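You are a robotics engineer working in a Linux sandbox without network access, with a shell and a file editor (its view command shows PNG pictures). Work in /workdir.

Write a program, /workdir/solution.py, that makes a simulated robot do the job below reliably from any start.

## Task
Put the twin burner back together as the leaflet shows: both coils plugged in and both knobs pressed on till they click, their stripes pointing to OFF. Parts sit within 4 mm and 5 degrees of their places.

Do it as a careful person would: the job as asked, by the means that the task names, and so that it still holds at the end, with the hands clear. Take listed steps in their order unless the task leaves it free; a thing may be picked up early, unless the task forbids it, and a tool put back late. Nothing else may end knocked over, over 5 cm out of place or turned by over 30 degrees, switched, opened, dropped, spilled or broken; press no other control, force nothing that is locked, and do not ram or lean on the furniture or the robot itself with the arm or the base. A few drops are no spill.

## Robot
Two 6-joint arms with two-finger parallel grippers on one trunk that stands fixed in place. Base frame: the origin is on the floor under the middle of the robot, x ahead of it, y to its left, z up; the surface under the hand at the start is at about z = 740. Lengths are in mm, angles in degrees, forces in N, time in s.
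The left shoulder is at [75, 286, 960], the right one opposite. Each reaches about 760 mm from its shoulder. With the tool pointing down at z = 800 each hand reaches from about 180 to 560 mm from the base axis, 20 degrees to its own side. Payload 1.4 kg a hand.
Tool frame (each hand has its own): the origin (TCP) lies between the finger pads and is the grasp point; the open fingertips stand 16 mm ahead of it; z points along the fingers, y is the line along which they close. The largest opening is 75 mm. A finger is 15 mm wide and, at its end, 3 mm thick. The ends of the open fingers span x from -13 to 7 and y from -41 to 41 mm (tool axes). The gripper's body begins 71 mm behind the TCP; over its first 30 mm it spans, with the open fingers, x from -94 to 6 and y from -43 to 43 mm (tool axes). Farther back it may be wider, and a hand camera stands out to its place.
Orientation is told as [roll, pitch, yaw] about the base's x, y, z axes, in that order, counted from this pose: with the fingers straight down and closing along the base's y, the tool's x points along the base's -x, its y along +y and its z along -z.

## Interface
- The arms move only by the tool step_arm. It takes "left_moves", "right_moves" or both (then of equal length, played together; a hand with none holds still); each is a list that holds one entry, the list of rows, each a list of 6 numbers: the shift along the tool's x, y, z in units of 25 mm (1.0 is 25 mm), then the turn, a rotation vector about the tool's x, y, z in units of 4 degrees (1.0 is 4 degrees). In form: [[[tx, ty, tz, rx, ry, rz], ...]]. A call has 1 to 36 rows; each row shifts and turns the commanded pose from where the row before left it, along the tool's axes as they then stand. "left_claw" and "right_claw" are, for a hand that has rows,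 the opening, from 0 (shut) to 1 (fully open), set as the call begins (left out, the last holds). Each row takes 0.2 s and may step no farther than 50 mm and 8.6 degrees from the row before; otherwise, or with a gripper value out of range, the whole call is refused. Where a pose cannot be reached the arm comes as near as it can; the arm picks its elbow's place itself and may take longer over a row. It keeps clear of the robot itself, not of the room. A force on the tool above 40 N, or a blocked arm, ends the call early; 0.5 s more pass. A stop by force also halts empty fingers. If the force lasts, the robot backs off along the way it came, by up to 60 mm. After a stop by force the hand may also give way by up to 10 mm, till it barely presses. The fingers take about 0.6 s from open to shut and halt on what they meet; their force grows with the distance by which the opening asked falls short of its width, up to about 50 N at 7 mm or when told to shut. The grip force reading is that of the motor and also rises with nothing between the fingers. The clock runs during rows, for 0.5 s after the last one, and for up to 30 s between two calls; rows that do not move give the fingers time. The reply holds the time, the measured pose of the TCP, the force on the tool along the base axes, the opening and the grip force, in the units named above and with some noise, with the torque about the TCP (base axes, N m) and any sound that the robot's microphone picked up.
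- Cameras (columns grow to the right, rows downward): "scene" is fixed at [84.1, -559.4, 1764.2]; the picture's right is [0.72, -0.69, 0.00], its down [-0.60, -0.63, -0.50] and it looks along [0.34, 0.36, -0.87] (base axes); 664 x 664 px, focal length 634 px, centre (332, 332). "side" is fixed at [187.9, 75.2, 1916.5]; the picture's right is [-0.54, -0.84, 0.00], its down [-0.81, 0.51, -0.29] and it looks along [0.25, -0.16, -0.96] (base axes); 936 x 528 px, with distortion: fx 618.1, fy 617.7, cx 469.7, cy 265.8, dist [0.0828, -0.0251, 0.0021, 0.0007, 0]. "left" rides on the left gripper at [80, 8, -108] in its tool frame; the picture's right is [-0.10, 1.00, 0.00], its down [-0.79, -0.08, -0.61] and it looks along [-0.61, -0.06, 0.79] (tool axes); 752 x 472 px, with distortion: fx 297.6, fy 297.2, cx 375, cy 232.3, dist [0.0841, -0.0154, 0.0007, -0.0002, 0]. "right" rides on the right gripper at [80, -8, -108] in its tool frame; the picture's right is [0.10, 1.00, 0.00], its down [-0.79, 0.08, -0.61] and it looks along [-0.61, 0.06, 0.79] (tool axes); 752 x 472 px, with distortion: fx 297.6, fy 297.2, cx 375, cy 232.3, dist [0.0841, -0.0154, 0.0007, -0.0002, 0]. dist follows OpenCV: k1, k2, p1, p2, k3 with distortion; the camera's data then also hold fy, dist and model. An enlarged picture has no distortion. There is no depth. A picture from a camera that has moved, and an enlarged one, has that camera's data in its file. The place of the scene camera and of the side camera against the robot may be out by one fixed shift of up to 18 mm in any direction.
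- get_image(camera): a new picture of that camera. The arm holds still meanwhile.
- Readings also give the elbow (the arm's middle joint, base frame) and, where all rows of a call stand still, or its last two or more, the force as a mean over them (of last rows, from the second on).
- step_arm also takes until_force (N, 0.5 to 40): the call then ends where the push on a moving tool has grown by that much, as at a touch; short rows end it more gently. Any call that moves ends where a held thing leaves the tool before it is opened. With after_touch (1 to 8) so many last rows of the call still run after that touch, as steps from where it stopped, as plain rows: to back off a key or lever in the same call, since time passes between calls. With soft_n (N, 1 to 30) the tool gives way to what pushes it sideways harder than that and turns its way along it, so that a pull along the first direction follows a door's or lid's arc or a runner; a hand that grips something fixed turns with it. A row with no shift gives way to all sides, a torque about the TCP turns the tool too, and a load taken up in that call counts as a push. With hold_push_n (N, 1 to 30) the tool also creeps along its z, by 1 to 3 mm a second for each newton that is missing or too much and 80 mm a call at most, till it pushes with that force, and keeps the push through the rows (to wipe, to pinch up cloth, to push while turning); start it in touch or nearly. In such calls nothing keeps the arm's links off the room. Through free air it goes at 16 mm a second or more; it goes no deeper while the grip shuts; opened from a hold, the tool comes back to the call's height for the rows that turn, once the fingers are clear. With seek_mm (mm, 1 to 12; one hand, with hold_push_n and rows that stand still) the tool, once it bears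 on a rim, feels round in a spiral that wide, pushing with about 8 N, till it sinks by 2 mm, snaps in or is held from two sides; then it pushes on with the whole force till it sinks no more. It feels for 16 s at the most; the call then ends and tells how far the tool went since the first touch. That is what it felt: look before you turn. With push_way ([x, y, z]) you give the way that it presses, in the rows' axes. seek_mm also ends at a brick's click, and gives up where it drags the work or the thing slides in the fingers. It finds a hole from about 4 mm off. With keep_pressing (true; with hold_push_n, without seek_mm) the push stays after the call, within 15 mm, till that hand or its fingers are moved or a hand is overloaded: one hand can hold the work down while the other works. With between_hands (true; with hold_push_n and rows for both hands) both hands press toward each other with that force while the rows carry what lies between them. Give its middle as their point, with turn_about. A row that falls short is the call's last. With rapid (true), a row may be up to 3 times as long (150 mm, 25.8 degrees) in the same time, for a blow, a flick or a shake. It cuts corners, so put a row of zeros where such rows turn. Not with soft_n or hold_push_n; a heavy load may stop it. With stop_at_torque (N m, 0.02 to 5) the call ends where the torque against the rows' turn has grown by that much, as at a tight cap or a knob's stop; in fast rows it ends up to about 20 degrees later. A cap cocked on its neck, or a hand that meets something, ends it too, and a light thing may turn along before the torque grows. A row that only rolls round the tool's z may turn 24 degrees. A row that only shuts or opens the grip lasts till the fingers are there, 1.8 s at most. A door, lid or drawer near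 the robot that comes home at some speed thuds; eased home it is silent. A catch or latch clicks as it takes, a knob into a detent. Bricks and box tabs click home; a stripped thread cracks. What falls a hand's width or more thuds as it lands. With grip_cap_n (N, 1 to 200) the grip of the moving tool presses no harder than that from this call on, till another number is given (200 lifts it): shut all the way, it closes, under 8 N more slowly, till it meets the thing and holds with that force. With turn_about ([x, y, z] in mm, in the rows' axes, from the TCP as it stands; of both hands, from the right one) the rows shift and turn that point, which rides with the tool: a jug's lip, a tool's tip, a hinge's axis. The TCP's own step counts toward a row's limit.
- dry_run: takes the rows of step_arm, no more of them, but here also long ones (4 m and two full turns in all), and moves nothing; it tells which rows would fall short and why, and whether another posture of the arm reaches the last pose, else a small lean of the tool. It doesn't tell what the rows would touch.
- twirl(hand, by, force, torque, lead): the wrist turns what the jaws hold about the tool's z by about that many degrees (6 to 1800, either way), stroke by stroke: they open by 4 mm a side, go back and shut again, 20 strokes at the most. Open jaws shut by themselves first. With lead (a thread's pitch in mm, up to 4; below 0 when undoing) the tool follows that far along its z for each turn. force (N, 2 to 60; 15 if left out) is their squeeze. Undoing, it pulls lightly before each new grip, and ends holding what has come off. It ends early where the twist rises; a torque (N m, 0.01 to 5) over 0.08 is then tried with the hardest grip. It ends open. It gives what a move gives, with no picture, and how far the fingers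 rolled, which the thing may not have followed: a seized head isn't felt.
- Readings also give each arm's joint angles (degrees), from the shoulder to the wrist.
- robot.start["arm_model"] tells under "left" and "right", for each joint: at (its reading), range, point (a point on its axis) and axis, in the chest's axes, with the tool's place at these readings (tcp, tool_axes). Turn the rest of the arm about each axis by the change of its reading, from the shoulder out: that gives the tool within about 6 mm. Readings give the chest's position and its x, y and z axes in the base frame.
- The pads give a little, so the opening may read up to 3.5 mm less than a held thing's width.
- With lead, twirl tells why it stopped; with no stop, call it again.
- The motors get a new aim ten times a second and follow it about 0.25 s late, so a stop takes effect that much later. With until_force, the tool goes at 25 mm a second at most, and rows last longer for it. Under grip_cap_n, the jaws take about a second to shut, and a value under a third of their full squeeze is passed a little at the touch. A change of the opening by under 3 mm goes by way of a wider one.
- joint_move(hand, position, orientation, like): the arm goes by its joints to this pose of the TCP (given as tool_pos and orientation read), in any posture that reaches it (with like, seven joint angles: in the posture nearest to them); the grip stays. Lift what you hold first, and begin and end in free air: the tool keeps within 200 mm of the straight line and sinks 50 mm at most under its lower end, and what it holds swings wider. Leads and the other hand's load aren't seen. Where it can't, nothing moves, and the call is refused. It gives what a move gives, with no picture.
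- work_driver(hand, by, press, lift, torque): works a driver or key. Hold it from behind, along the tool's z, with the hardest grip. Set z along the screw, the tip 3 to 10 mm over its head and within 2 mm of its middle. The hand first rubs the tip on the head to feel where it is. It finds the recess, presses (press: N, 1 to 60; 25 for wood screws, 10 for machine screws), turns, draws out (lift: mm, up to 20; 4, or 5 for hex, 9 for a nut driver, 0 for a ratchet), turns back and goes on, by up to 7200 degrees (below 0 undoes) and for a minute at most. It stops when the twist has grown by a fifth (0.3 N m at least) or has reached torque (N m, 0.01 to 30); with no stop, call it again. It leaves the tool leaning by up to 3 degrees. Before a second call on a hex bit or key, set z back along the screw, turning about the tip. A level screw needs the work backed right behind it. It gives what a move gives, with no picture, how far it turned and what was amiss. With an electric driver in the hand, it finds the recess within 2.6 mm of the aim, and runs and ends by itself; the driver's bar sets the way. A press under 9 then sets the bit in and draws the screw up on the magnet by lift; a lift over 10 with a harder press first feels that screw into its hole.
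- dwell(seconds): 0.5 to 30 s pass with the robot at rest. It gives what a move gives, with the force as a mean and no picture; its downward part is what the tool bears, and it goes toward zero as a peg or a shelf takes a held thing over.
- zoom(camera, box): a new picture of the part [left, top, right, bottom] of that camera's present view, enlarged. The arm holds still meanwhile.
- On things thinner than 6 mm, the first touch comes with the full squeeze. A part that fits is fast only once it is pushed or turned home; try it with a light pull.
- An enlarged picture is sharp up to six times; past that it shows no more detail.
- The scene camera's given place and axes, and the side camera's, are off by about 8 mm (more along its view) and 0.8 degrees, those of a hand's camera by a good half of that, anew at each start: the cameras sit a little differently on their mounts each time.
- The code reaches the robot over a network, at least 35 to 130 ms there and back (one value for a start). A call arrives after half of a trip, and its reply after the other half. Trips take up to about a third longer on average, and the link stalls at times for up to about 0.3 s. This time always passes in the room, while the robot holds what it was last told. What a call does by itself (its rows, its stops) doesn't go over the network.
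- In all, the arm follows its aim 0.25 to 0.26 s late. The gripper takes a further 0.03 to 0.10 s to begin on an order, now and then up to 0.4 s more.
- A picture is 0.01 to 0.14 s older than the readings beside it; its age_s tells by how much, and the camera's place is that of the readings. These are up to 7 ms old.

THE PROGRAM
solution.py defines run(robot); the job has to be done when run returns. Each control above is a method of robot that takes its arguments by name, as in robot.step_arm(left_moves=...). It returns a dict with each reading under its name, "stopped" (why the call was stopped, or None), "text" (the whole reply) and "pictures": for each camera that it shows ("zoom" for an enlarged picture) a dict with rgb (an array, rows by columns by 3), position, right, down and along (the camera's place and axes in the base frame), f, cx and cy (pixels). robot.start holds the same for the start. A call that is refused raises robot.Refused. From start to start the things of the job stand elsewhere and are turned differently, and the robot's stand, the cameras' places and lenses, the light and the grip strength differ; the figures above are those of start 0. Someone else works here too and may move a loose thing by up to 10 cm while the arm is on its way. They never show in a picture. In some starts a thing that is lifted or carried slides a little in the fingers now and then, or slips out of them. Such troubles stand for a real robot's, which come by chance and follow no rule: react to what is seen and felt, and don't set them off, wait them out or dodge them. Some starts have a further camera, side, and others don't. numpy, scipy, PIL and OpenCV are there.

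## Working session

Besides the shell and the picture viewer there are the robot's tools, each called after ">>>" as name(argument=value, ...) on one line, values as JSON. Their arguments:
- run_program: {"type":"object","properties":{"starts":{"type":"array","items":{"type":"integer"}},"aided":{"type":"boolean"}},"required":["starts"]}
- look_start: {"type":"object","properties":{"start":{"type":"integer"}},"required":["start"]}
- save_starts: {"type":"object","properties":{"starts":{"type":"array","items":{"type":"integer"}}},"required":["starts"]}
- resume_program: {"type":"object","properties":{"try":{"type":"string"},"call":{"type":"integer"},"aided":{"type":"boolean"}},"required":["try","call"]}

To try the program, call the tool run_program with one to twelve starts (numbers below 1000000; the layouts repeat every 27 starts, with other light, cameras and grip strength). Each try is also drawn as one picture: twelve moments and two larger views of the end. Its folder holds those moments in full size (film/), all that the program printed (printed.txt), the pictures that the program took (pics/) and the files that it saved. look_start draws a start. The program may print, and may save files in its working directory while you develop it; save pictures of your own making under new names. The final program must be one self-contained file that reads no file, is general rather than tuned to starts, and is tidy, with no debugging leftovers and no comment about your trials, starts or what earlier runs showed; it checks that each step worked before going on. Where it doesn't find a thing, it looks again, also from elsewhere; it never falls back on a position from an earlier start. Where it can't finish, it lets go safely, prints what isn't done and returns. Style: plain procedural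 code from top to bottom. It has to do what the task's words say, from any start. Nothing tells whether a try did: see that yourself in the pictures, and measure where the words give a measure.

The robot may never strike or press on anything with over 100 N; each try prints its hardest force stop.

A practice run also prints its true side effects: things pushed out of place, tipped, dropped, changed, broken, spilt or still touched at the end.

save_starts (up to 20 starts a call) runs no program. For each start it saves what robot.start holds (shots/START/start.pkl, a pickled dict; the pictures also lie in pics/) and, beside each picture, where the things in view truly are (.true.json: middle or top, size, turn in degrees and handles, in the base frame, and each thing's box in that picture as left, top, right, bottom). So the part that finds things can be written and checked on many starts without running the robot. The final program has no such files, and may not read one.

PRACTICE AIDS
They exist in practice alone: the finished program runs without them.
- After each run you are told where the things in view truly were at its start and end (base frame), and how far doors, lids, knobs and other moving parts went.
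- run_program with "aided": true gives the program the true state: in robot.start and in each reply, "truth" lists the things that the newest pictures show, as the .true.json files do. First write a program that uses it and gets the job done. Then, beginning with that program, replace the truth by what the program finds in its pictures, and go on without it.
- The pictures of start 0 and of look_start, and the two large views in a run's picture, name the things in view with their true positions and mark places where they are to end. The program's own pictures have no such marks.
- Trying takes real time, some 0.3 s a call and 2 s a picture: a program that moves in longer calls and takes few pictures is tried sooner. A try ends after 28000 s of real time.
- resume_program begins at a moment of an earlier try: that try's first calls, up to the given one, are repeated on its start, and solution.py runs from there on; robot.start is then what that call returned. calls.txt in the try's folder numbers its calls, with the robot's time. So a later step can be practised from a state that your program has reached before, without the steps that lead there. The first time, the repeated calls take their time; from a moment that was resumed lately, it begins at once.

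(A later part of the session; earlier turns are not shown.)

>>> run_program(starts=[27027,29755,32484,35212,37940,40668,43396,46124,48852,51582,54311,57039], aided=false)

```text
start 27027: the program ran to its end; ended at 575 s after 390 calls; force stops 0; side effects: none; picture: runs/028_start27027/film.png
truly, at the start (base frame, mm): twin burner base middle [357.0, -40.0, 775.0], turned -90.0 degrees; drip bowl middle [255.0, 328.0, 759.0], turned 157.0 degrees; trim ring middle [550.0, 320.0, 752.0], turned -114.0 degrees; drip bowl middle [266.0, -470.0, 759.0], turned -106.0 degrees; trim ring middle [577.0, -479.0, 750.0], turned 78.0 degrees; heating coil middle [596.0, 87.0, 755.0], turned -90.0 degrees; heat knob middle [556.0, -43.0, 759.0], turned -2.0 degrees; heating coil middle [596.0, -167.0, 755.0], turned -90.0 degrees; heat knob middle [645.0, -40.0, 759.0], turned -55.0 degrees; red cutting board middle [420.0, 313.0, 744.0], turned -90.0 degrees; green cutting board middle [421.0, -405.0, 744.0], turned -89.0 degrees; yellow cutting board middle [600.0, -40.0, 744.0], turned -90.0 degrees
truly, at the end (base frame, mm): twin burner base middle [357.0, -40.0, 775.0], turned -90.0 degrees; drip bowl middle [356.0, 61.0, 789.0], turned 112.0 degrees; trim ring middle [357.0, 62.0, 802.0], turned -114.0 degrees; drip bowl middle [356.0, -141.0, 789.0], turned -48.0 degrees; trim ring middle [357.0, -141.0, 802.0], turned 52.0 degrees; heating coil middle [372.0, 60.0, 814.0], turned -90.0 degrees; heat knob middle [268.0, -71.0, 810.0], turned -91.0 degrees; heating coil middle [372.0, -140.0, 814.0], turned -90.0 degrees; heat knob middle [268.0, -9.0, 810.0], turned -89.0 degrees; green cutting board middle [420.0, -405.0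, 744.0], turned -89.0 degrees; red cutting board middle [420.0, 313.0, 744.0], turned -90.0 degrees; grater crank middle [506.0, -645.0, 752.0], turned 162.0 degrees; grater housing middle [620.0, -660.0, 816.0], turned -90.0 degrees
The burner is together.

start 29755: the program ran to its end; ended at 625 s after 394 calls; force stops 0; side effects: none; picture: runs/028_start29755/film.png
truly, at the start (base frame, mm): twin burner base middle [364.0, -96.0, 775.0], turned -92.0 degrees; drip bowl middle [337.0, 263.0, 759.0], turned -13.0 degrees; trim ring middle [567.0, 333.0, 752.0], turned 78.0 degrees; drip bowl middle [319.0, -479.0, 759.0], turned 59.0 degrees; trim ring middle [650.0, -504.0, 751.0], turned 8.0 degrees; heating coil middle [646.0, 37.0, 755.0], turned -90.0 degrees; heat knob middle [490.0, -432.0, 759.0], turned -58.0 degrees; heating coil middle [646.0, -217.0, 755.0], turned -90.0 degrees; heat knob middle [728.0, -72.0, 759.0], turned 110.0 degrees; red cutting board middle [470.0, 273.0, 744.0], turned -88.0 degrees; green cutting board middle [478.0, -454.0, 744.0], turned -95.0 degrees
truly, at the end (base frame, mm): twin burner base middle [364.0, -96.0, 775.0], turned -92.0 degrees; drip bowl middle [367.0, 5.0, 789.0], turned -16.0 degrees; trim ring middle [367.0, 4.0, 802.0], turned 68.0 degrees; drip bowl middle [360.0, -196.0, 789.0], turned 104.0 degrees; trim ring middle [362.0, -196.0, 802.0], turned 77.0 degrees; heating coil middle [382.0, 4.0, 814.0], turned -92.0 degrees; heat knob middle [276.0, -62.0, 810.0], turned -91.0 degrees; heating coil middle [376.0, -196.0, 814.0], turned -92.0 degrees; heat knob middle [274.0, -124.0, 810.0], turned -93.0 degrees; green cutting board middle [478.0, -456.0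, 744.0], turned -95.0 degrees; red cutting board middle [471.0, 273.0, 744.0], turned -88.0 degrees
The burner is together.

start 32484: the program ran to its end; ended at 533 s after 355 calls; force stops 0; side effects: none; picture: runs/028_start32484/film.png
truly, at the start (base frame, mm): twin burner base middle [357.0, 60.0, 775.0], turned -90.0 degrees; drip bowl middle [281.0, 498.0, 759.0], turned 118.0 degrees; trim ring middle [595.0, 414.0, 752.0], turned 73.0 degrees; drip bowl middle [256.0, -358.0, 759.0], turned -87.0 degrees; trim ring middle [520.0, -270.0, 752.0], turned 6.0 degrees; heating coil middle [596.0, 187.0, 755.0], turned -90.0 degrees; heat knob middle [545.0, 74.0, 759.0], turned 0.0 degrees; heating coil middle [596.0, -67.0, 755.0], turned -90.0 degrees; heat knob middle [598.0, 45.0, 759.0], turned 132.0 degrees; green cutting board middle [408.0, -281.0, 744.0], turned -92.0 degrees; red cutting board middle [434.0, 422.0, 744.0], turned -96.0 degrees; yellow cutting board middle [600.0, 60.0, 744.0], turned -90.0 degrees
truly, at the end (base frame, mm): twin burner base middle [357.0, 60.0, 775.0], turned -90.0 degrees; drip bowl middle [356.0, 161.0, 789.0], turned 63.0 degrees; trim ring middle [357.0, 161.0, 802.0], turned 104.0 degrees; drip bowl middle [356.0, -39.0, 789.0], turned -54.0 degrees; trim ring middle [356.0, -38.0, 802.0], turned 22.0 degrees; heating coil middle [372.0, 160.0, 814.0], turned -90.0 degrees; heat knob middle [268.0, 91.0, 810.0], turned -89.0 degrees; heating coil middle [372.0, -40.0, 814.0], turned -90.0 degrees; heat knob middle [268.0, 29.0, 810.0], turned -91.0 degrees; red cutting board middle [434.0, 421.0, 744.0], turned -96.0 degrees; green cutting board middle [408.0, -281.0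, 744.0], turned -92.0 degrees; grater crank middle [506.0, -545.0, 752.0], turned 162.0 degrees; grater housing middle [620.0, -560.0, 816.0], turned -90.0 degrees
The burner is together.

start 35212: the program ran to its end; ended at 634 s after 450 calls; force stops 0; side effects: none; picture: runs/028_start35212/film.png
truly, at the start (base frame, mm): twin burner base middle [357.0, 60.0, 775.0], turned -90.0 degrees; drip bowl middle [272.0, 489.0, 759.0], turned 90.0 degrees; trim ring middle [528.0, 485.0, 752.0], turned -13.0 degrees; drip bowl middle [322.0, -316.0, 759.0], turned -95.0 degrees; trim ring middle [536.0, -381.0, 752.0], turned -30.0 degrees; heating coil middle [596.0, 187.0, 755.0], turned -90.0 degrees; heat knob middle [538.0, 58.0, 759.0], turned 145.0 degrees; heating coil middle [596.0, -67.0, 755.0], turned -90.0 degrees; heat knob middle [671.0, -205.0, 751.0], turned -77.0 degrees; red cutting board middle [415.0, 413.0, 744.0], turned -91.0 degrees; green cutting board middle [416.0, -295.0, 744.0], turned -94.0 degrees; yellow cutting board middle [600.0, 60.0, 744.0], turned -90.0 degrees
truly, at the end (base frame, mm): twin burner base middle [357.0, 60.0, 775.0], turned -90.0 degrees; drip bowl middle [357.0, 161.0, 789.0], turned 34.0 degrees; trim ring middle [357.0, 162.0, 802.0], turned -11.0 degrees; drip bowl middle [356.0, -41.0, 789.0], turned -82.0 degrees; trim ring middle [356.0, -41.0, 802.0], turned -29.0 degrees; heating coil middle [372.0, 160.0, 814.0], turned -90.0 degrees; heat knob middle [268.0, 91.0, 810.0], turned -89.0 degrees; heating coil middle [372.0, -40.0, 814.0], turned -90.0 degrees; heat knob middle [268.0, 29.0, 810.0], turned -91.0 degrees; red cutting board middle [414.0, 413.0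, 744.0], turned -91.0 degrees; green cutting board middle [416.0, -295.0, 744.0], turned -94.0 degrees; grater crank middle [506.0, -545.0, 752.0], turned 162.0 degrees; grater housing middle [620.0, -560.0, 816.0], turned -90.0 degrees
The burner is together.

start 37940: the program ran to its end; ended at 579 s after 405 calls; force stops 0; side effects: none; picture: runs/028_start37940/film.png
truly, at the start (base frame, mm): twin burner base middle [357.0, 60.0, 775.0], turned -90.0 degrees; drip bowl middle [282.0, 432.0, 759.0], turned 51.0 degrees; trim ring middle [602.0, 384.0, 752.0], turned -180.0 degrees; drip bowl middle [293.0, -271.0, 759.0], turned -122.0 degrees; trim ring middle [556.0, -360.0, 751.0], turned 142.0 degrees; heating coil middle [596.0, 187.0, 755.0], turned -90.0 degrees; heat knob middle [560.0, 69.0, 759.0], turned 66.0 degrees; heating coil middle [596.0, -67.0, 755.0], turned -90.0 degrees; heat knob middle [667.0, 74.0, 759.0], turned 13.0 degrees; red cutting board middle [423.0, 387.0, 744.0], turned -90.0 degrees; green cutting board middle [428.0, -275.0, 744.0], turned -92.0 degrees; yellow cutting board middle [600.0, 60.0, 744.0], turned -90.0 degrees
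truly, at the end (base frame, mm): twin burner base middle [357.0, 60.0, 775.0], turned -90.0 degrees; drip bowl middle [356.0, 160.0, 789.0], turned 3.0 degrees; trim ring middle [356.0, 160.0, 802.0], turned 89.0 degrees; drip bowl middle [357.0, -41.0, 789.0], turned -113.0 degrees; trim ring middle [357.0, -41.0, 802.0], turned 140.0 degrees; heating coil middle [372.0, 160.0, 814.0], turned -90.0 degrees; heat knob middle [268.0, 91.0, 810.0], turned -89.0 degrees; heating coil middle [372.0, -40.0, 814.0], turned -90.0 degrees; heat knob middle [268.0, 29.0, 810.0], turned -91.0 degrees; red cutting board middle [423.0, 387.0, 744.0], turned -90.0 degrees; green cutting board middle [428.0, -274.0, 744.0], turned -92.0 degrees; grater crank middle [506.0, -545.0, 752.0], turned 162.0 degrees; grater housing middle [620.0, -560.0, 816.0], turned -90.0 degrees
The burner is together.

start 40668: the program ran to its end; ended at 489 s after 336 calls; force stops 0; side effects: none; picture: runs/028_start40668/film.png
truly, at the start (base frame, mm): twin burner base middle [307.0, -40.0, 775.0], turned -90.0 degrees; drip bowl middle [244.0, 379.0, 759.0], turned -9.0 degrees; trim ring middle [521.0, 355.0, 752.0], turned 18.0 degrees; drip bowl middle [261.0, -406.0, 759.0], turned -95.0 degrees; trim ring middle [464.0, -462.0, 752.0], turned -110.0 degrees; heating coil middle [546.0, 87.0, 755.0], turned -90.0 degrees; heat knob middle [491.0, -52.0, 759.0], turned -4.0 degrees; heating coil middle [546.0, -167.0, 755.0], turned -90.0 degrees; heat knob middle [546.0, -47.0, 759.0], turned 106.0 degrees; red cutting board middle [384.0, 297.0, 744.0], turned -94.0 degrees; green cutting board middle [365.0, -416.0, 744.0], turned -95.0 degrees;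 yellow cutting board middle [550.0, -40.0, 744.0], turned -90.0 degrees
truly, at the end (base frame, mm): twin burner base middle [307.0, -40.0, 775.0], turned -90.0 degrees; drip bowl middle [307.0, 61.0, 789.0], turned -68.0 degrees; trim ring middle [308.0, 61.0, 802.0], turned -9.0 degrees; drip bowl middle [307.0, -141.0, 789.0], turned -51.0 degrees; trim ring middle [307.0, -141.0, 802.0], turned -77.0 degrees; heating coil middle [322.0, 60.0, 814.0], turned -90.0 degrees; heat knob middle [218.0, -71.0, 810.0], turned -89.0 degrees; heating coil middle [322.0, -140.0, 814.0], turned -90.0 degrees; heat knob middle [218.0, -9.0, 810.0], turned -89.0 degrees; green cutting board middle [365.0, -416.0, 744.0], turned -95.0 degrees; red cutting board middle [384.0, 297.0, 744.0], turned -94.0 degrees; grater crank middle [456.0, -645.0, 752.0], turned 162.0 degrees; grater housing middle [570.0, -660.0, 816.0], turned -90.0 degrees
The burner is together.

start 43396: the program ran to its end; ended at 533 s after 367 calls; force stops 0; side effects: none; picture: runs/028_start43396/film.png
truly, at the start (base frame, mm): twin burner base middle [357.0, -90.0, 775.0], turned -90.0 degrees; drip bowl middle [345.0, 281.0, 759.0], turned 84.0 degrees; trim ring middle [547.0, 330.0, 751.0], turned -7.0 degrees; drip bowl middle [319.0, -464.0, 759.0], turned 24.0 degrees; trim ring middle [592.0, -474.0, 751.0], turned 115.0 degrees; heating coil middle [596.0, 37.0, 755.0], turned -90.0 degrees; heat knob middle [528.0, -76.0, 759.0], turned -34.0 degrees; heating coil middle [596.0, -217.0, 755.0], turned -90.0 degrees; heat knob middle [593.0, -104.0, 759.0], turned -115.0 degrees; red cutting board middle [420.0, 243.0, 744.0], turned -89.0 degrees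; green cutting board middle [402.0, -442.0, 744.0], turned -92.0 degrees; yellow cutting board middle [600.0, -90.0, 744.0], turned -90.0 degrees
truly, at the end (base frame, mm): twin burner base middle [357.0, -90.0, 775.0], turned -90.0 degrees; drip bowl middle [356.0, 11.0, 789.0], turned 68.0 degrees; trim ring middle [357.0, 12.0, 802.0], turned 8.0 degrees; drip bowl middle [356.0, -191.0, 789.0], turned 67.0 degrees; trim ring middle [357.0, -191.0, 802.0], turned 71.0 degrees; heating coil middle [372.0, 10.0, 814.0], turned -90.0 degrees; heat knob middle [268.0, -121.0, 810.0], turned -89.0 degrees; heating coil middle [372.0, -190.0, 814.0], turned -90.0 degrees; heat knob middle [268.0, -59.0, 810.0], turned -90.0 degrees; green cutting board middle [403.0, -446.0, 744.0], turned -91.0 degrees; red cutting board middle [420.0, 243.0, 744.0], turned -89.0 degrees; grater crank middle [506.0, -695.0, 752.0], turned 162.0 degrees
The burner is together.

start 46124: the program ran to its end; ended at 598 s after 437 calls; force stops 0; side effects: none; picture: runs/028_start46124/film.png
truly, at the start (base frame, mm): twin burner base middle [357.0, -40.0, 775.0], turned -90.0 degrees; drip bowl middle [286.0, 370.0, 759.0], turned -59.0 degrees; trim ring middle [533.0, 389.0, 752.0], turned -35.0 degrees; drip bowl middle [293.0, -417.0, 759.0], turned -21.0 degrees; trim ring middle [590.0, -433.0, 750.0], turned -73.0 degrees; heating coil middle [596.0, 87.0, 755.0], turned -90.0 degrees; heat knob middle [574.0, -59.0, 759.0], turned -150.0 degrees; heating coil middle [596.0, -167.0, 755.0], turned -90.0 degrees; heat knob middle [677.0, -30.0, 759.0], turned 87.0 degrees; red cutting board middle [408.0, 316.0, 744.0], turned -90.0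 degrees; green cutting board middle [432.0, -368.0, 744.0], turned -90.0 degrees; yellow cutting board middle [600.0, -40.0, 744.0], turned -90.0 degrees
truly, at the end (base frame, mm): twin burner base middle [357.0, -40.0, 775.0], turned -90.0 degrees; drip bowl middle [356.0, 60.0, 789.0], turned -88.0 degrees; trim ring middle [357.0, 61.0, 802.0], turned -48.0 degrees; drip bowl middle [356.0, -141.0, 789.0], turned 25.0 degrees; trim ring middle [357.0, -141.0, 802.0], turned -117.0 degrees; heating coil middle [372.0, 60.0, 814.0], turned -90.0 degrees; heat knob middle [268.0, -71.0, 810.0], turned -89.0 degrees; heating coil middle [372.0, -140.0, 814.0], turned -90.0 degrees; heat knob middle [268.0, -9.0, 810.0], turned -90.0 degrees; red cutting board middle [408.0, 316.0, 744.0], turned -90.0 degrees; green cutting board middle [432.0, -368.0, 744.0], turned -90.0 degrees; grater crank middle [506.0, -645.0, 752.0], turned 162.0 degrees
The burner is together.

start 48852: the program ran to its end; ended at 520 s after 379 calls; force stops 0; side effects: none; picture: runs/028_start48852/film.png
truly, at the start (base frame, mm): twin burner base middle [357.0, 10.0, 775.0], turned -90.0 degrees; drip bowl middle [300.0, 347.0, 759.0], turned -66.0 degrees; trim ring middle [543.0, 369.0, 752.0], turned -56.0 degrees; drip bowl middle [302.0, -396.0, 759.0], turned 68.0 degrees; trim ring middle [519.0, -429.0, 752.0], turned -175.0 degrees; heating coil middle [596.0, 137.0, 755.0], turned -90.0 degrees; heat knob middle [603.0, 22.0, 759.0], turned -153.0 degrees; heating coil middle [596.0, -117.0, 755.0], turned -90.0 degrees; heat knob middle [688.0, 7.0, 759.0], turned -93.0 degrees; green cutting board middle [413.0, -351.0, 744.0], turned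 -97.0 degrees; red cutting board middle [427.0, 356.0, 744.0], turned -90.0 degrees; yellow cutting board middle [600.0, 10.0, 744.0], turned -90.0 degrees
truly, at the end (base frame, mm): twin burner base middle [357.0, 10.0, 775.0], turned -90.0 degrees; drip bowl middle [356.0, 111.0, 789.0], turned -97.0 degrees; trim ring middle [357.0, 112.0, 802.0], turned -44.0 degrees; drip bowl middle [356.0, -91.0, 789.0], turned 110.0 degrees; trim ring middle [357.0, -92.0, 802.0], turned -163.0 degrees; heating coil middle [372.0, 110.0, 814.0], turned -90.0 degrees; heat knob middle [268.0, 41.0, 810.0], turned -90.0 degrees; heating coil middle [372.0, -90.0, 814.0], turned -90.0 degrees; heat knob middle [268.0, -21.0, 810.0], turned -91.0 degrees; green cutting board middle [413.0, -351.0, 744.0], turned -97.0 degrees; red cutting board middle [427.0, 356.0, 744.0], turned -90.0 degrees; grater crank middle [506.0, -595.0, 752.0], turned 162.0 degrees; grater housing middle [620.0, -610.0, 816.0], turned -90.0 degrees
The burner is together.

start 51582: the program ran to its end; ended at 613 s after 414 calls; force stops 0; side effects: none; picture: runs/028_start51582/film.png
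truly, at the start (base frame, mm): twin burner base middle [357.0, 60.0, 775.0], turned -90.0 degrees; drip bowl middle [270.0, 488.0, 759.0], turned -134.0 degrees; trim ring middle [516.0, 424.0, 752.0], turned -83.0 degrees; drip bowl middle [258.0, -282.0, 759.0], turned 57.0 degrees; trim ring middle [467.0, -369.0, 752.0], turned -179.0 degrees; heating coil middle [596.0, 187.0, 755.0], turned -90.0 degrees; heat knob middle [560.0, 66.0, 759.0], turned 21.0 degrees; heating coil middle [596.0, -67.0, 755.0], turned -90.0 degrees; heat knob middle [667.0, 46.0, 759.0], turned 102.0 degrees; red cutting board middle [423.0, 414.0, 744.0], turned -83.0 degrees; green cutting board middle [420.0, -283.0, 744.0], turned -91.0 degrees; grater crank middle [506.0, -545.0, 752.0], turned 162.0 degrees; yellow cutting board middle [600.0, 60.0, 744.0], turned -90.0 degrees; grater housing middle [620.0, -560.0, 816.0], turned -90.0 degrees
truly, at the end (base frame, mm): twin burner base middle [357.0, 60.0, 775.0], turned -90.0 degrees; drip bowl middle [356.0, 159.0, 789.0], turned 170.0 degrees; trim ring middle [355.0, 159.0, 802.0], turned -128.0 degrees; drip bowl middle [356.0, -41.0, 789.0], turned 57.0 degrees; trim ring middle [356.0, -41.0, 802.0], turned -148.0 degrees; heating coil middle [372.0, 160.0, 814.0], turned -90.0 degrees; heat knob middle [268.0, 91.0, 810.0], turned -91.0 degrees; heating coil middle [372.0, -40.0, 814.0], turned -90.0 degrees; heat knob middle [268.0, 29.0, 810.0], turned -91.0 degrees; red cutting board middle [427.0, 413.0, 744.0], turned -84.0 degrees; green cutting board middle [420.0, -283.0, 744.0], turned -91.0 degrees; grater crank middle [506.0, -545.0, 752.0], turned 162.0 degrees; grater housing middle [620.0, -560.0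, 816.0], turned -90.0 degrees
The burner is together.

start 54311: the program ran to its end; ended at 558 s after 394 calls; force stops 0; side effects: none; picture: runs/028_start54311/film.png
truly, at the start (base frame, mm): twin burner base middle [357.0, -40.0, 775.0], turned -90.0 degrees; drip bowl middle [304.0, 378.0, 759.0], turned 151.0 degrees; trim ring middle [582.0, 327.0, 752.0], turned 122.0 degrees; drip bowl middle [277.0, -450.0, 759.0], turned -59.0 degrees; trim ring middle [598.0, -416.0, 752.0], turned -131.0 degrees; heating coil middle [596.0, 87.0, 755.0], turned -90.0 degrees; heat knob middle [562.0, -16.0, 759.0], turned -6.0 degrees; heating coil middle [596.0, -167.0, 755.0], turned -90.0 degrees; heat knob middle [678.0, -50.0, 759.0], turned -99.0 degrees; green cutting board middle [428.0, -386.0, 744.0], turned -94.0 degrees; red cutting board middle [430.0, 285.0, 744.0], turned -90.0 degrees; yellow cutting board middle [600.0, -40.0, 744.0], turned -90.0 degrees
truly, at the end (base frame, mm): twin burner base middle [357.0, -40.0, 775.0], turned -90.0 degrees; drip bowl middle [357.0, 61.0, 789.0], turned 115.0 degrees; trim ring middle [358.0, 60.0, 802.0], turned 150.0 degrees; drip bowl middle [357.0, -140.0, 789.0], turned -15.0 degrees; trim ring middle [358.0, -141.0, 802.0], turned -158.0 degrees; heating coil middle [372.0, 60.0, 814.0], turned -90.0 degrees; heat knob middle [268.0, -71.0, 810.0], turned -91.0 degrees; heating coil middle [372.0, -140.0, 814.0], turned -90.0 degrees; heat knob middle [268.0, -9.0, 810.0], turned -91.0 degrees; green cutting board middle [431.0, -386.0, 744.0], turned -94.0 degrees; red cutting board middle [430.0, 285.0, 744.0], turned -90.0 degrees; grater crank middle [506.0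, -645.0, 752.0], turned 162.0 degrees; grater housing middle [620.0, -660.0, 816.0], turned -90.0 degrees
The burner is together.

start 57039: the program ran to its end; ended at 607 s after 425 calls; force stops 0; side effects: none; picture: runs/028_start57039/film.png
truly, at the start (base frame, mm): twin burner base middle [357.0, -40.0, 775.0], turned -90.0 degrees; drip bowl middle [299.0, 307.0, 759.0], turned 171.0 degrees; trim ring middle [587.0, 378.0, 750.0], turned -121.0 degrees; drip bowl middle [311.0, -397.0, 759.0], turned 107.0 degrees; trim ring middle [514.0, -444.0, 752.0], turned -5.0 degrees; heating coil middle [596.0, 87.0, 755.0], turned -90.0 degrees; heat knob middle [573.0, -25.0, 759.0], turned 60.0 degrees; heating coil middle [596.0, -167.0, 755.0], turned -90.0 degrees; heat knob middle [672.0, -30.0, 759.0], turned -117.0 degrees; green cutting board middle [407.0, -370.0, 744.0], turned -91.0 degrees; red cutting board middle [436.0, 299.0, 744.0], turned -90.0 degrees; yellow cutting board middle [600.0, -40.0, 744.0], turned -90.0 degrees
truly, at the end (base frame, mm): twin burner base middle [357.0, -40.0, 775.0], turned -90.0 degrees; drip bowl middle [356.0, 59.0, 789.0], turned 156.0 degrees; trim ring middle [356.0, 59.0, 802.0], turned 159.0 degrees; drip bowl middle [356.0, -141.0, 789.0], turned 106.0 degrees; trim ring middle [357.0, -141.0, 802.0], turned 38.0 degrees; heating coil middle [372.0, 60.0, 814.0], turned -90.0 degrees; heat knob middle [268.0, -71.0, 810.0], turned -91.0 degrees; heating coil middle [372.0, -140.0, 814.0], turned -90.0 degrees; heat knob middle [268.0, -9.0, 810.0], turned -89.0 degrees; green cutting board middle [407.0, -370.0, 744.0], turned -91.0 degrees; red cutting board middle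 [436.0, 299.0, 744.0], turned -89.0 degrees; grater crank middle [506.0, -645.0, 752.0], turned 162.0 degrees; grater housing middle [620.0, -660.0, 816.0], turned -90.0 degrees
The burner is together.
```

```bash
cd /workdir && ls runs/028_start35212 runs/028_start35212/film | head -40; head -12 runs/028_start35212/calls.txt; echo ...; cat dev/tl.py | head -50; cat dev/res.py | head -40; for d in runs/028_*; do echo "$d: $(wc -l < $d/calls.txt) $(cat $d/printed.txt | tr '\n' '|')"; done
```

```text
runs/028_start35212:
calls.txt
film
film.png
pics
printed.txt
solution.py

runs/028_start35212/film:
00_0s.png
01_30s.png
02_58s.png
03_95s.png
04_122s.png
05_156s.png
06_199s.png
07_249s.png
08_309s.png
09_430s.png
10_530s.png
11_634s.png
1 1.6 s step_arm
2 4.2 s step_arm
3 8.2 s step_arm
4 8.2 s get_image
5 10.9 s step_arm
6 11.0 s get_image
7 17.1 s step_arm
8 17.2 s get_image
9 22.6 s step_arm
10 22.6 s get_image
11 25.7 s step_arm
12 25.8 s get_image
...
from T import *
run=sys.argv[1]; a=int(sys.argv[2]) if len(sys.argv)>2 else 0; b=int(sys.argv[3]) if len(sys.argv)>3 else 9999
for tag,d in log(run):
    if not a<=d['call']<=b: continue
    if tag=='play':
        print(d['call'],'%.0f'%d['t'],'play',d['by'],d['hand'][0],d['tool'][:3,3].round(1),'err',gap(d['goal'],d['tool']).round(1))
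    elif tag=='call' and d['name']!='get_image' and d['name']!='zoom':
        r=d['reply']; h='left' if 'left_moves' in d['kw'] else 'right'
        ex={k:v for k,v in d['kw'].items() if 'moves' not in k}
        import re
        s=re.findall(r'(?im)^.*(?:heard).*$',r['text'])
        if ex or r['stopped'] or s or 'F' in sys.argv: print(d['call'],'   ',ex,'w',r.get(h+'_width'),'F',r.get(h+'_mean force',r.get(h+'_ft_force')),(r['stopped'] or '')[:70],s)
    elif tag=='view': print(d['call'],'  view',d['view']['id'],d['hand'][0],'f%.0f'%d['view']['f'][0])
    elif tag=='fit' and d['by'] not in ('<listcomp>','discover_base','measure_mount'):
        r=d['result']; print(d['call'],'    fit',d['by'],'%.2f %d'%(r['share'],r['count']),r['pose'][:3,3].round(1),'yaw %.1f tilt %.1f'%(yaw_of(r['pose']),tilt_of(r['pose'])),'d',gap(d['guess'],r['pose']).round(1))
    elif tag=='state': print(d['call'],'STATE',d['name'],d['cell']['base'][:3,3],yaw_of(d['cell']['base']))
    elif tag=='msg': print(d['call'],'MSG',d['text'])
from T import *
import base64,subprocess
# res.py RUN state_name exp.py : builds solution.py with the state embedded; exp.py defines go(cell)
run,name,exp=sys.argv[1:4]
d=[d for t,d in log(run) if t=='state' and d['name']==name][-1]; print('state at call',d['call'])
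src='''
import base64 as _b
def run(robot):
    robot = Wrapped(robot)
    cell = _pk.loads(_b.b64decode(%r))
    cell['robot'] = robot; a, b = cell['arms']; a['other'], b['other'] = b, a
    for arm in (a, b):
        arm['robot'] = robot; take_readings(arm, robot.start if 'left_tool_pos' in robot.start else arm['reply'])
    keep(cell, 'resumed')
    go(cell)
''' % base64.b64encode(pickle.dumps(dict(d['cell'],arms=[dict(a,reply={k:v for k,v in a['reply'].items() if k not in('pictures','truth')}) for a in d['cell']['arms']])))
open('/tmp/res_run.py','w').write(src); subprocess.run(['/workdir/dev/mk.sh','d0_log.py',exp,'/tmp/res_run.py'])
runs/028_start27027: 390 The burner is together.|
runs/028_start29755: 394 The burner is together.|
runs/028_start32484: 355 The burner is together.|
runs/028_start35212: 450 The burner is together.|
runs/028_start37940: 405 The burner is together.|
runs/028_start40668: 336 The burner is together.|
runs/028_start43396: 367 The burner is together.|
runs/028_start46124: 437 The burner is together.|
runs/028_start48852: 379 The burner is together.|
runs/028_start51582: 414 The burner is together.|
runs/028_start54311: 394 The burner is together.|
runs/028_start57039: 425 The burner is together.|
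```

```bash
cd /workdir && sed -n 1185,1678p solution.py
```

```text
                    best, least = (arm, grip, seat), total
    return best


def refind(cell, arm, kind, pose, doubt, span=0):
    """Measures anew a loose part near the hand. Half hidden or seen edge-on, it is only checked to be in its place."""
    view, shade = look_at_part(cell, arm, kind, pose, 6 + span)
    E = EDGES[kind](apply(inverse(pose), view['pose'][:3, 3]), shade)
    if is_free(view, project(view, apply(pose, E[:, :3]))).sum() < 25:
        return pose
    for more, wider in ((1, span), (2, span + 10)):
        found = measure_loose(view, kind, pose, np.array(LYING[kind]) * doubt * more, shade, wider)
        if is_good(found, kind) or (found['share'] > 0.75 and found['count'] > 15):
            return found['pose']
    if found['count'] > 60 and np.linalg.norm(gap(pose, found['pose'])[:3]) < 5:
        return pose
    raise Failure('the %s is not where it was seen' % kind)


def pick(cell, arm, kind, pose, grip, style):
    """Closes in on a loose part, looking at it at each stage, and lifts it. Low parts are taken with the fingertips on the ground."""
    goal = lambda: hand_for(pose, grip, style)
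    above = lambda height: within_reach(arm, shifted(goal(), height * UP), 29)
    cell['last seen'] = [(arm, pose[:3, 3])]
    cell['missed'].append(goal())
    take_turn(cell, arm)
    travel(arm, reachable(arm, raised(arm, goal(), goal()[2, 3] + 45)), opening=OPENING[style])
    pose = refind(cell, arm, kind, pose, 1, 20 if kind == 'knob' else 14)
    checked(glide(arm, above(24 if style == 'knob' else 14), step=8))
    pose = refind(cell, arm, kind, pose, 0.3)
    settle(arm, above(18 if style == 'knob' else 9), TIPS, (0.7, 0.7, 0.3, 0.3, 0.3, 0.3), 1.8, 2)
    if style in ('bowl', 'knob', 'pinch') or on_burner(pose):
        checked(glide(arm, above(0), step=4, free=style == 'bowl'))
        settle(arm, above(0), TIPS, (0.5, 0.5, 1, 0.3, 0.3, 0.3), 1.1, 3, free=style == 'bowl')
    else:
        for deeper in (2.5, 4):
            checked(glide(arm, above(-deeper), step=4, free=False))
            if gap(goal(), tool_pose(arm))[2] < 0.5:
                break
    pose = refind(cell, arm, kind, pose, 0.2)
    if style == 'pinch':
        settle(arm, above(0), TIPS, (0.4, 0.4, 1, 0.1, 0.1, 0.1), 1.3, 3, free=False)
    held = inverse(tool_pose(arm)) @ pose
    by_tips = style == 'pinch' or (style == 'skirt' and distance(arm, pose[:3, 3]) > distance(arm, apply(tool_pose(arm), [4, 0, 16])) + 3)
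    set_opening(arm, 0, 9 if by_tips else 5, grip_cap_n=7 if by_tips else 200)
    if not GRIPPED[style][0] < arm['width'] < GRIPPED[style][1] + 6:
        raise Failure('the fingers missed the %s' % kind)
    cell['missed'].pop()
    arm.update(load=kind, held=held, origin=pose, first_hold=held)
    checked(glide(arm, raised(arm, tool_pose(arm), tool_pose(arm)[2, 3] + (35 if kind == 'bowl' else 18)), step=5))
    measure_hold(arm, look_closely(arm, surround(kind, load_pose(arm), 8)), ANY if on_burner(pose) else VIVID, 2.5)


def load_pose(arm):
    return tool_pose(arm) @ arm['held']


def measure_hold(arm, view, shade, doubt=1.0):
    """Measures anew how the part sits in the fingers, where it may have slid or swung. A great change takes a clear sight."""
    kind, held = arm['load'], arm['held']
    if arm['width'] < 4:
        raise Failure('the %s has slipped out of the fingers' % kind)
    spread = np.array([1.5, 1.5, 1.5, 2, 2, 0.01 if kind in ('bowl', 'ring') else 2]) * doubt
    pads = apply(inverse(held), TIPS)
    found = measure(view, kind, view['tool'] @ held, spread, shade, pivot=pads)
    if found['share'] < 0.72:
        swung = [view['tool'] @ nudged(held, [0, 0, 0, a, b, 0], np.array(TIPS)) for a in range(-30, 31, 5) for b in (-16, -8, 0, 8, 16)]
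        other = measure(view, kind, view['tool'] @ held, 2 * spread, shade, 10, swung, pads)
        found = other if other['share'] > found['share'] + 0.06 else found
    change = np.linalg.norm(gap(view['tool'] @ held, found['pose']))
    if is_good(found, kind) and (change < 3 * doubt or found['share'] > (0.55 if shade == VIVID else 0.68)):
        arm['held'] = inverse(view['tool']) @ found['pose']


def track_base(cell, views):
    """Measures anew where the burner stands, as seen from this posture; looks farther round if it has moved."""
    model, base = (lambda eye: base_edges(eye, open_sides(cell, 'bowl'), open_sides(cell, 'knob'))), cell['base']
    found = fit(model, views, base, (2.5, 2.5, 1.5, 0.3, 0.3, 0.6), (8, 5, 3, 2))
    if found['share'] < 0.55:
        guesses = [nudged(base, [0, 0, 0, 0, 0, yaw], base[:3, 3]) for yaw in (-3, -1.5, 0, 1.5, 3)]
        start = snap(model, from_above(views[0], base[:3, 3], (170, 240), 1.0), guesses, 9)[0][1]
        other = fit(model, views, start, (4, 4, 2, 0.4, 0.4, 1.5), (8, 5, 3, 2))
        found = other if other['share'] > max(0.55, found['share'] + 0.1) and other['count'] > 40 else found
    if found['share'] < 0.45 or found['count'] < 20:
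        return False
    cell['base'] = found['pose']
    return True


def hull_of(kind):
    coil = [drum((70, 7), (70, 15)), brick((96, COIL['tip']), (-14, 14), (5.5, 9))] + coil_solids()
    band = drum(*itertools.product((RING['inner'], RING['r']), (0, RING['h']))).reshape(4, -1, 3)
    ring = [band.take(range(k, k + 3), 1, mode='wrap').reshape(-1, 3) for k in range(0, band.shape[1], 2)]
    return dict(bowl=[drum((45, 0), (78, 20), (78, 23))], ring=ring, coil=coil, knob=knob_solids())[kind]


def lowest(kind, pose):
    return apply(pose, np.vstack(hull_of(kind)))[:, 2].min()


def hanging(arm):
    """How far the held part reaches under the TCP; a bowl may yet swing down."""
    return tool_pose(arm)[2, 3] - lowest(arm['load'], load_pose(arm)) + (12 if arm['load'] == 'bowl' else 0)


def let_go(arm, opening, rise=35):
    set_opening(arm, opening, 4)
    arm['load'] = None
    checked(glide(arm, raised(arm, tool_pose(arm), tool_pose(arm)[2, 3] + rise), step=8, still=1))


def bare_spot(view, place, radius):
    """The spot near a place with the most even colour round it, so off a board's edge; None if something lies there."""
    disc = np.vstack([r * rays(r // 2 + 6) for r in range(radius, 0, -10)])

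    def unevenness(spot):
        u = project(view, spot + disc)
        rgb = sample(view['rgb'], u[:, None])[is_free(view, u), 0] + 5
        return np.ptp(rgb / rgb.sum(1, keepdims=True), axis=0).max() + np.linalg.norm(spot - place) / 1500 if len(rgb) > 0.8 * len(u) else np.inf

    spot = min((place + [x, y, 0] for x, y in itertools.product(range(-45, 46, 15), repeat=2)), key=unevenness)
    crowded = any(np.linalg.norm(spot - dark) < radius + 20 for dark in dark_spots(view, place[:2], (200, 200)))
    return None if crowded or unevenness(spot) == np.inf else spot


def set_down(cell, arm, pose, grip):
    """Puts the held part down at a pose. If it has swung away from the planned grip, it is turned back as far as the arm can."""
    for share in (0, 0.25, 0.5, 0.75, 1):
        goal = between(pose @ inverse(arm['held']), pose @ grip, share)
        goal = shifted(goal, UP * (lowest(arm['load'], pose) - lowest(arm['load'], goal @ arm['held'])))
        if strain(cell, arm, goal, 45) < np.inf:
            break
    cell['last seen'] = [(arm, pose[:3, 3])]
    travel(arm, reachable(arm, raised(arm, goal, goal[2, 3] + 45)), hangs=hanging(arm))
    checked(glide(arm, within_reach(arm, shifted(goal, 10 * UP), 35), step=8))
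    settle(arm, within_reach(arm, shifted(goal, 7 * UP), 35), arm['held'][:3, 3], (0.2, 0.2, 0.5, 0.6, 0.6, 0.1), 1.5, 2)
    checked(glide(arm, within_reach(arm, shifted(goal, 0.5 * UP), 35), step=3, free=False))
    let_go(arm, arm['width'] + 14)


# ---------------------------------------------------------------- the job

SEAT_HEIGHT = dict(bowl=-19.5, ring=0.3, coil=8.9, knob=1.0)
AHEAD = np.array([1.0, 0.0, 0.0])
# Grips for bringing a part nearer: the style, by how much the fingertips may fall short, and the highest cost.
SECOND_GRIPS = dict(coil=[('hub', 0, np.inf)],
                    knob=[('skirt', 0, 95), ('skirt', 6, 125), ('pinch', 0, np.inf), ('pinch', 7, np.inf), ('pinch', 14, np.inf)])


def seat_of(cell, kind, side):
    """Where a part belongs, in the burner's frame."""
    x, y = (BASE['stem_x'], side * BASE['stem_y']) if kind == 'knob' else (0, side * BASE['well_y'])
    if kind == 'ring':
        x, y = cell['done']['bowl', side][:2, 3]
    return frame(p=[x, y, SEAT_HEIGHT[kind]])


def open_sides(cell, kind):
    return [side for side in (1, -1) if (kind, side) not in cell['done']]


def side_of(seat):
    return 1 if seat[1, 3] > 0 else -1


def seats_for(cell, kind):
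    """The poses in which a part may end, with their costs, for an arm and a grip. Round parts may be turned."""
    def seats(arm, grip):
        turns = [arm['side'] * yaw - 180 - yaw_of(grip) for yaw in (-15, -40, 10, -65, 35, -90)] if kind in ('bowl', 'ring') else [0]
        return [(k + (side != arm['side']) * (2 if kind == 'knob' else 15), cell['base'] @ seat_of(cell, kind, side) @ frame(spin(yaw)))
                for side in open_sides(cell, kind) for k, yaw in enumerate(turns)]
    return seats


def rests_for(places):
    """Poses on the table from which a coil or a knob is easy to take, with their costs."""
    return lambda arm, grip: [(0.3 * abs(twist) + abs(distance(arm, place) - 350) / 10, frame(spin(bearing(arm, place) + twist), place))
                              for place in places for twist in sorted(range(-180, 180, 20), key=abs)]


def bring_nearer(cell, kind, pose):
    """Moves a part that cannot go straight to its seat to where a bowl or a ring lay. Tells whether it could be reached."""
    places = [(a + b) / 2 for a, b in itertools.combinations_with_replacement(cell['vacant'], 2) if abs(a[1] - b[1]) < 250]
    nearest = min(cell['arms'], key=lambda arm: distance(arm, pose[:3, 3]))
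    for style, short, most in SECOND_GRIPS.get(kind, ()):
        while choice := choose_grip(cell, kind, drawn_in(nearest, pose, short), style, rests_for(places), most):
            arm, grip, rest = choice
            places = [place for place in places if np.any(place != rest[:3, 3])]
            spot = bare_spot(look(arm), rest[:3, 3], dict(coil=85, knob=40)[kind]) if go_and_view(cell, arm, rest[:3, 3], 300) else None
            if spot is not None and strain(cell, arm, frame(rest[:3, :3], spot) @ grip) < np.inf:
                pick(cell, arm, kind, pose, grip, style)
                set_down(cell, arm, frame(rest[:3, :3], spot), grip)
                return True
    return False


def fetch(cell, kind):
    """Finds a loose part and picks it up so that it can go to a free seat. Gives the arm and that seat."""
    for _ in range(3):
        for pose in search(cell, cell['arms'][open_sides(cell, kind)[0] < 0], kind):
            choice = choose_grip(cell, kind, pose, kind, seats_for(cell, kind), dict(coil=55, knob=42).get(kind, np.inf))
            if choice is not None:
                arm, grip, seat = choice
                pick(cell, arm, kind, pose, grip, kind)
                return arm, inverse(cell['base']) @ seat
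            if bring_nearer(cell, kind, pose):
                break
        else:
            break
    raise Failure('no %s was found within reach' % kind)


def tool_goal(cell, arm, seat, offset):
    return cell['base'] @ shifted(seat, offset) @ inverse(arm['held'])


def off_seat(cell, arm, seat):
    return gap(seat, inverse(cell['base']) @ load_pose(arm))


def line_up(cell, arm, region=None):
    """Measures anew where the held part and the burner are, with a closer look at a region of the burner."""
    kind = arm['load']
    views = [look(arm)] + ([] if region is None else [look_closely(arm, apply(cell['base'], region))])
    measure_hold(arm, views[-1 if kind == 'knob' else 0], ANY)
    if kind == 'coil' and region is not None:
        found = fit(lambda eye: coil_edges(eye, ANY), views, load_pose(arm), (1, 1, 1, 1, 1, 1), (6, 4, 3, 2), 10 * UP)
        if is_good(found, kind):
            arm['held'] = inverse(tool_pose(arm)) @ found['pose']
    return track_base(cell, [without(view, load_pose(arm), hull_of(kind), 0.7) for view in views])


def bring(cell, arm, seat, stops):
    """Brings the held part towards its seat by way of these offsets, looking at each."""
    for stage, offset in enumerate(stops):
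        goal = tool_goal(cell, arm, seat, offset)
        if stage == 0:
            travel(arm, reachable(arm, goal), hangs=hanging(arm))
        else:
            checked(glide(arm, goal, step=6))
        if not line_up(cell, arm) and stage == 0 and cell['base is'] != 'checked':
            cell['base is'] = 'lost'
            raise Failure('the burner is not where it was seen')


def push_home(cell, arm, seat, way):
    """Pushes the held part along a way to its seat, harder and harder, till it snaps in or plainly sticks."""
    to_go, extra = [], np.zeros(6)
    while len(to_go) < 16 and not arm['snapped']:
        to_go.append(-off_seat(cell, arm, seat)[:3] @ way)
        if to_go[-1] < -4 or (len(to_go) > 4 and to_go[-5] - to_go[-1] < 1.2 and to_go[-1] > 7):
            break
        q = solve(arm, tool_goal(cell, arm, seat, way * (4 - to_go[-1])), arm['q'])[0]
        lead, firm = leads(arm, q), np.clip((q - arm['q']) / np.radians(0.15), -1, 1)
        if aim_at(arm, q + lead.mean(0) + firm * (lead[1] - lead[0]) / 2 + extra)['stopped']:
            break
        extra += 0.7 * (q - arm['q'])
    relax(arm)


def draw_back(cell, arm, seat, way):
    """Pulls the held part out of its seat, harder and harder. Tells whether it came."""
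    for back in (18, 26, 32):
        glide(arm, tool_goal(cell, arm, seat, -back * way), step=3, free=False)
        came = off_seat(cell, arm, seat)[:3] @ way < -15
        if came:
            break
    relax(arm)
    return came


def align(cell, arm, seat, offset, within, free):
    """Lines the prongs of a coil or the bore of a knob up at an offset from the seat. Tells whether they came near it."""
    if arm['load'] == 'coil':
        point, weight, region = [COIL['tip'], 0, COIL['lead_z']], (0.3, 1, 0.9, 0.4, 0.8, 0.5), brick((70, 125), (-35, 35), (-9, 16))
    else:
        point, weight, region = [0, 0, 0], (1, 1, 0.25, 0.5, 0.5, 0.5), brick((-25, 25), (-45, 45), (0, 70))
    checked(glide(arm, tool_goal(cell, arm, seat, offset), step=3, free=free))
    for _ in range(3):
        settle(arm, tool_goal(cell, arm, seat, offset), apply(arm['held'], point), weight, within, 5, free)
        line_up(cell, arm, apply(seat, region))
        miss = np.linalg.norm(miss_of(arm, tool_goal(cell, arm, seat, offset), apply(arm['held'], point), weight))
        if miss < 2 * within or (miss > 7 and not free):
            break
    return miss < 7


def fasten(cell, arm, seat, way, stops):
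    """Lines the held part up at each stop and pushes it home; tries again a little aside if it sticks."""
    arm['snapped'] = False
    for across, up in ((0, 0), (0, 0), (1.2, 0.6), (-1.2, 0.6), (0, -1.0)):
        aside = np.array([0, across, up] if way[0] else [up, across, 0])
        if all(align(cell, arm, seat, aside + offset, within, offset is not stops[-1][0]) for offset, within in stops):
            push_home(cell, arm, seat, way)
            if arm['snapped'] or not draw_back(cell, arm, seat, way):
                return
    raise Failure('the %s did not snap in' % arm['load'])


def find_laid(cell, view, model, pose, span, spread):
    """Finds a thing that lies on the burner within span mm of a pose. Poses are in the burner's frame."""
    guess = cell['base'] @ pose
    start = snap(model, from_above(view, guess[:3, 3], (125 + span,) * 2, 1.0), [guess], span, blur=1.5)[0][1]
    found = fit(model, [view], start, spread, (7, 5, 3, 2))
    return dict(found, pose=inverse(cell['base']) @ found['pose'])


def inspect(cell, arm, kind, side):
    """Looks down on a part that has been let go of. Gives its pose in the burner's frame, or None if it is not near its seat."""
    seat = seat_of(cell, kind, side)
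    if not go_and_view(cell, arm, (cell['base'] @ seat)[:3, 3], 220 if kind == 'knob' else 320, off=19):
        raise Failure('the %s cannot be seen' % kind)
    track_base(cell, [without(look(arm), cell['base'] @ seat, hull_of(kind), 1)])
    view = look_closely(arm, surround(kind, cell['base'] @ seat, 20))
    model = laid_ring_edges if kind == 'ring' else lambda eye: EDGES[kind](eye, ANY)
    found = find_laid(cell, view, model, seat, 35, [3, 3, 1.5, 1.5, 1.5, 0.01 if kind in ('bowl', 'ring') else 4])
    if kind == 'ring':
        bowl = find_laid(cell, view, hole_edges, frame(p=np.r_[seat[:2, 3], SEAT_HEIGHT['bowl']]), 5, (2, 2, 0.01, 0.01, 0.01, 0.01))
        if bowl['share'] > 0.7:
            cell['done']['bowl', side] = bowl['pose']
    return found['pose'] if is_good(found, kind) else None


def is_within(seat, pose, mm, degrees):
    off = np.full(6, np.inf) if pose is None else gap(seat, pose)
    return np.linalg.norm(off[:2]) < mm and abs(off[2]) < 6 and np.linalg.norm(off[3:]) < degrees


def rides_high(seat, ring):
    """Whether a ring rests on its bowl's rim and not on the deck."""
    return ring[2, 3] + RING['r'] * np.radians(tilt_of(ring)) > 2.9 or np.linalg.norm(gap(seat, ring)[:2]) > 2.3


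def draw_ring_in(cell, arm, side, ring):
    """Draws a ring into its seat with the shut fingers from the inside. The bowl goes along as far as its well lets it."""
    seat, middle = seat_of(cell, 'ring', side), seat_of(cell, 'bowl', side)[:3, 3] * [1, 1, 0]
    high = rides_high(seat, ring)
    place, target = ring[:3, 3] * [1, 1, 0], seat[:3, 3] * [1, 1, 0] if high else middle
    way = unit(target - place)
    target = target + way * max(0, (middle - target) @ way + 1.7 * high)
    end = target + way * (RING['inner'] - 3.6) + UP * (7.5 if high else 5.5)
    tools = [grip_pose(np.degrees(np.arctan2(way[1], way[0])) + hand, lean, end, -2.5, end[2]) for lean in (0, 8, -8, 16) for hand in (90, -90)]
    tool = min(tools, key=lambda T: strain(cell, arm, cell['base'] @ T))
    start = shifted(tool, place - target - 7 * way)
    travel(arm, reachable(arm, cell['base'] @ shifted(start, 15 * UP)), opening=0)
    found = find_laid(cell, look(arm), laid_ring_edges, ring, 8, (3, 3, 2, 0.4, 0.4, 0.01))
    if found['share'] > 0.55:
        cell['base'] = cell['base'] @ frame(p=gap(ring, found['pose'])[:3])
    for goal in (start, tool):
        checked(glide(arm, cell['base'] @ goal, step=3, free=goal is start))
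        settle(arm, cell['base'] @ goal, TIPS, (0.6, 0.6, 0.8, 0.1, 0.1, 0.1), 0.9, 3, goal is start)
    checked(glide(arm, cell['base'] @ shifted(tool, 20 * UP - 15 * way), step=5, still=0))


def put_on(cell, kind):
    """Fetches a bowl or a ring and lets it go just above a free seat. Gives the arm and the side."""
    arm, seat = fetch(cell, kind)
    if not on_burner(arm['origin']) and all(np.linalg.norm(place - arm['origin'][:3, 3]) > 60 for place in cell['vacant']):
        cell['vacant'].append(np.r_[arm['origin'][:2, 3], BOARD])
    bring(cell, arm, seat, [UP * dict(bowl=50, ring=32)[kind], UP * dict(bowl=22, ring=12)[kind]])
    opening = arm['width'] + 12
    tips = apply(seat @ inverse(arm['held']), brick((4, -9), (opening / 2 + 3, -opening / 2 - 3), (16,)))
    if kind == 'ring':
        drop = max(5.0, 4.0 - tips[:, 2].min())
        checked(glide(arm, tool_goal(cell, arm, seat, drop * UP), step=3))
        line_up(cell, arm)
        settle(arm, tool_goal(cell, arm, seat, drop * UP), arm['held'][:3, 3], (1, 1, 0.5, 0.7, 0.7, 0.1), 1.0, 5)
    else:
        drop = max(1.0, 2.0 - tips[:, 2].min())
        settle(arm, tool_goal(cell, arm, seat, (drop + 7) * UP), arm['held'][:3, 3], (1, 1, 0.3, 1, 1, 0.1), 1.0, 3)
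        checked(glide(arm, tool_goal(cell, arm, seat, drop * UP), step=3, free=False))
    let_go(arm, opening)
    return arm, side_of(seat)


def lay(cell, kind):
    """Sets a bowl into its well or a ring over its bowl, and sees that it sits there."""
    (arm, side), cell['fumbled'] = cell['fumbled'] or put_on(cell, kind), None
    well = frame(p=[0, side * BASE['well_y'], SEAT_HEIGHT[kind]])
    for _ in range(6):
        pose = inspect(cell, arm, kind, side)
        if is_within(well, pose, 3.0, 3.5) and not (kind == 'ring' and rides_high(seat_of(cell, kind, side), pose)):
            cell['done'][kind, side] = pose
            return
        if kind == 'bowl' or not is_within(well, pose, 35, 12):
            break
        draw_ring_in(cell, arm, side, pose)
    cell['last seen'].insert(0, (arm, (cell['base'] @ (well if pose is None else pose))[:3, 3]))
    raise Failure('the %s does not sit right' % kind)


def fix(cell, kind):
    """Slides a coil's prongs into its block, with its legs on the ring, or presses a knob onto its stem, stripe to OFF."""
    arm, seat = fetch(cell, kind)
    side = side_of(seat)
    if kind == 'coil':
        bring(cell, arm, seat, [[-20, 0, 32], [-20, 0, 14]])
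        fasten(cell, arm, seat, AHEAD, [([-19, 0, 7], 1.6), ([-17, 0, 2.5], 1.0), ([-15.5, 0, 0.3], 0.7)])
    else:
        bring(cell, arm, seat, [60 * UP])
        fasten(cell, arm, seat, -UP, [(47 * UP, 1.5), (16 * UP, 0.7)])
    cell['done'][kind, side] = seat
    let_go(arm, arm['width'] + 16)
    pose = inspect(cell, arm, kind, side)
    seated = (pose is None or is_within(seat, pose, 8, 12)) if arm['snapped'] else is_within(seat, pose, 3.5, 5)
    if not seated:
        del cell['done'][kind, side]
        cell['last seen'] = [(arm, (cell['base'] @ (seat if pose is None else pose))[:3, 3])]
        raise Failure('the %s does not sit right' % kind)


def find_base_again(cell):
    model, base = (lambda eye: base_edges(eye, open_sides(cell, 'bowl'), open_sides(cell, 'knob'))), cell['base']
    guesses = [nudged(base, [0, 0, 0, 0, 0, yaw], base[:3, 3]) for yaw in range(-30, 31, 3)]
    for arm in cell['arms']:
        if go_and_view(cell, arm, base[:3, 3], 330):
            view = look(arm)
            starts = snap(model, from_above(view, base[:3, 3], (260, 330)), guesses, 120, 4)
            found = max((fit(model, [view], T, (15, 15, 2, 0.5, 0.5, 4), (12, 8, 5, 3, 2)) for _, T in starts), key=lambda found: found['share'])
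            if found['share'] > 0.6:
                cell['base'], cell['base is'] = found['pose'], 'checked'
                return


def over_burner(cell, place):
    x, y, _ = apply(inverse(cell['base']), place)
    return abs(x) < BASE['far'] and abs(y) < BASE['end']


def put_back(cell, arm):
    """Sets the held part down where it was picked up; failing that, on what lies under it."""
    try:
        set_down(cell, arm, arm['origin'], inverse(arm['first_hold']))
    except Failure:
        if arm['load']:
            ground = DECK + 8 if over_burner(cell, load_pose(arm)[:3, 3]) else BOARD
            glide(arm, shifted(tool_pose(arm), UP * min(0, ground - lowest(arm['load'], load_pose(arm)))), step=4, free=False)
            relax(arm)
            cell['last seen'] = [(arm, load_pose(arm)[:3, 3])]
            let_go(arm, arm['width'] + 14)


def recover(cell):
    """After a step that failed: puts back what a hand holds, notes where a lost part may lie, and draws the hands off."""
    for arm in cell['arms']:
        send(arm, [[0.0] * 6] * 2)
        if arm['load'] and arm['width'] > 4:
            put_back(cell, arm)
        elif arm['load']:
            kind, place, arm['load'] = arm['load'], load_pose(arm)[:3, 3], None
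            over, side = over_burner(cell, place), side_of(inverse(cell['base']) @ frame(p=place))
            cell['last seen'] = [(arm, np.r_[place[:2], DECK if over else BOARD]), (arm, arm['origin'][:3, 3])]
            cell['fumbled'] = (arm, side) if over and kind in ('bowl', 'ring') and side in open_sides(cell, kind) else None
        elif tool_pose(arm)[2, 3] < CLEAR:
            let_go(arm, arm['width'] + 14)
    if cell['base is'] == 'lost':
        find_base_again(cell)


def withdraw(cell):
    for arm in cell['arms']:
        travel(arm, reachable(arm, parking(arm)))


def achieve(cell, step, *what):
    """Tries a step up to nine times, or till one more part is in place. Gives what went wrong last, or None."""
    trouble, before = None, len(cell['done'])
    for _ in range(9):
        try:
            if trouble:
                recover(cell)
            if len(cell['done']) == before:
                step(cell, *what)
            cell['last seen'], cell['missed'], cell['base is'] = [], [], 'known'
            return None
        except (Failure, cell['robot'].Refused) as failure:
            trouble = str(failure)
    return trouble


def run(robot):
    cell = {'robot': robot, 'arms': make_arms(robot), 'base': None, 'base is': 'known', 'done': {},
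            'clutter': [], 'vacant': [], 'last seen': [], 'missed': [], 'fumbled': None}
    trouble = achieve(cell, calibrate)
    for step, kind in ((lay, 'bowl'), (lay, 'ring'), (fix, 'coil'), (fix, 'knob')):
        while open_sides(cell, kind) and not trouble:
            trouble = achieve(cell, step, kind)
    if trouble:
        achieve(cell, recover)
        missing = ['%s %s' % (HANDS[side < 0], kind) for kind in EDGES for side in open_sides(cell, kind)]
        print('Not done: %s (%s).' % (', '.join(missing), trouble))
    else:
        print('The burner is together.')
    achieve(cell, withdraw)
```

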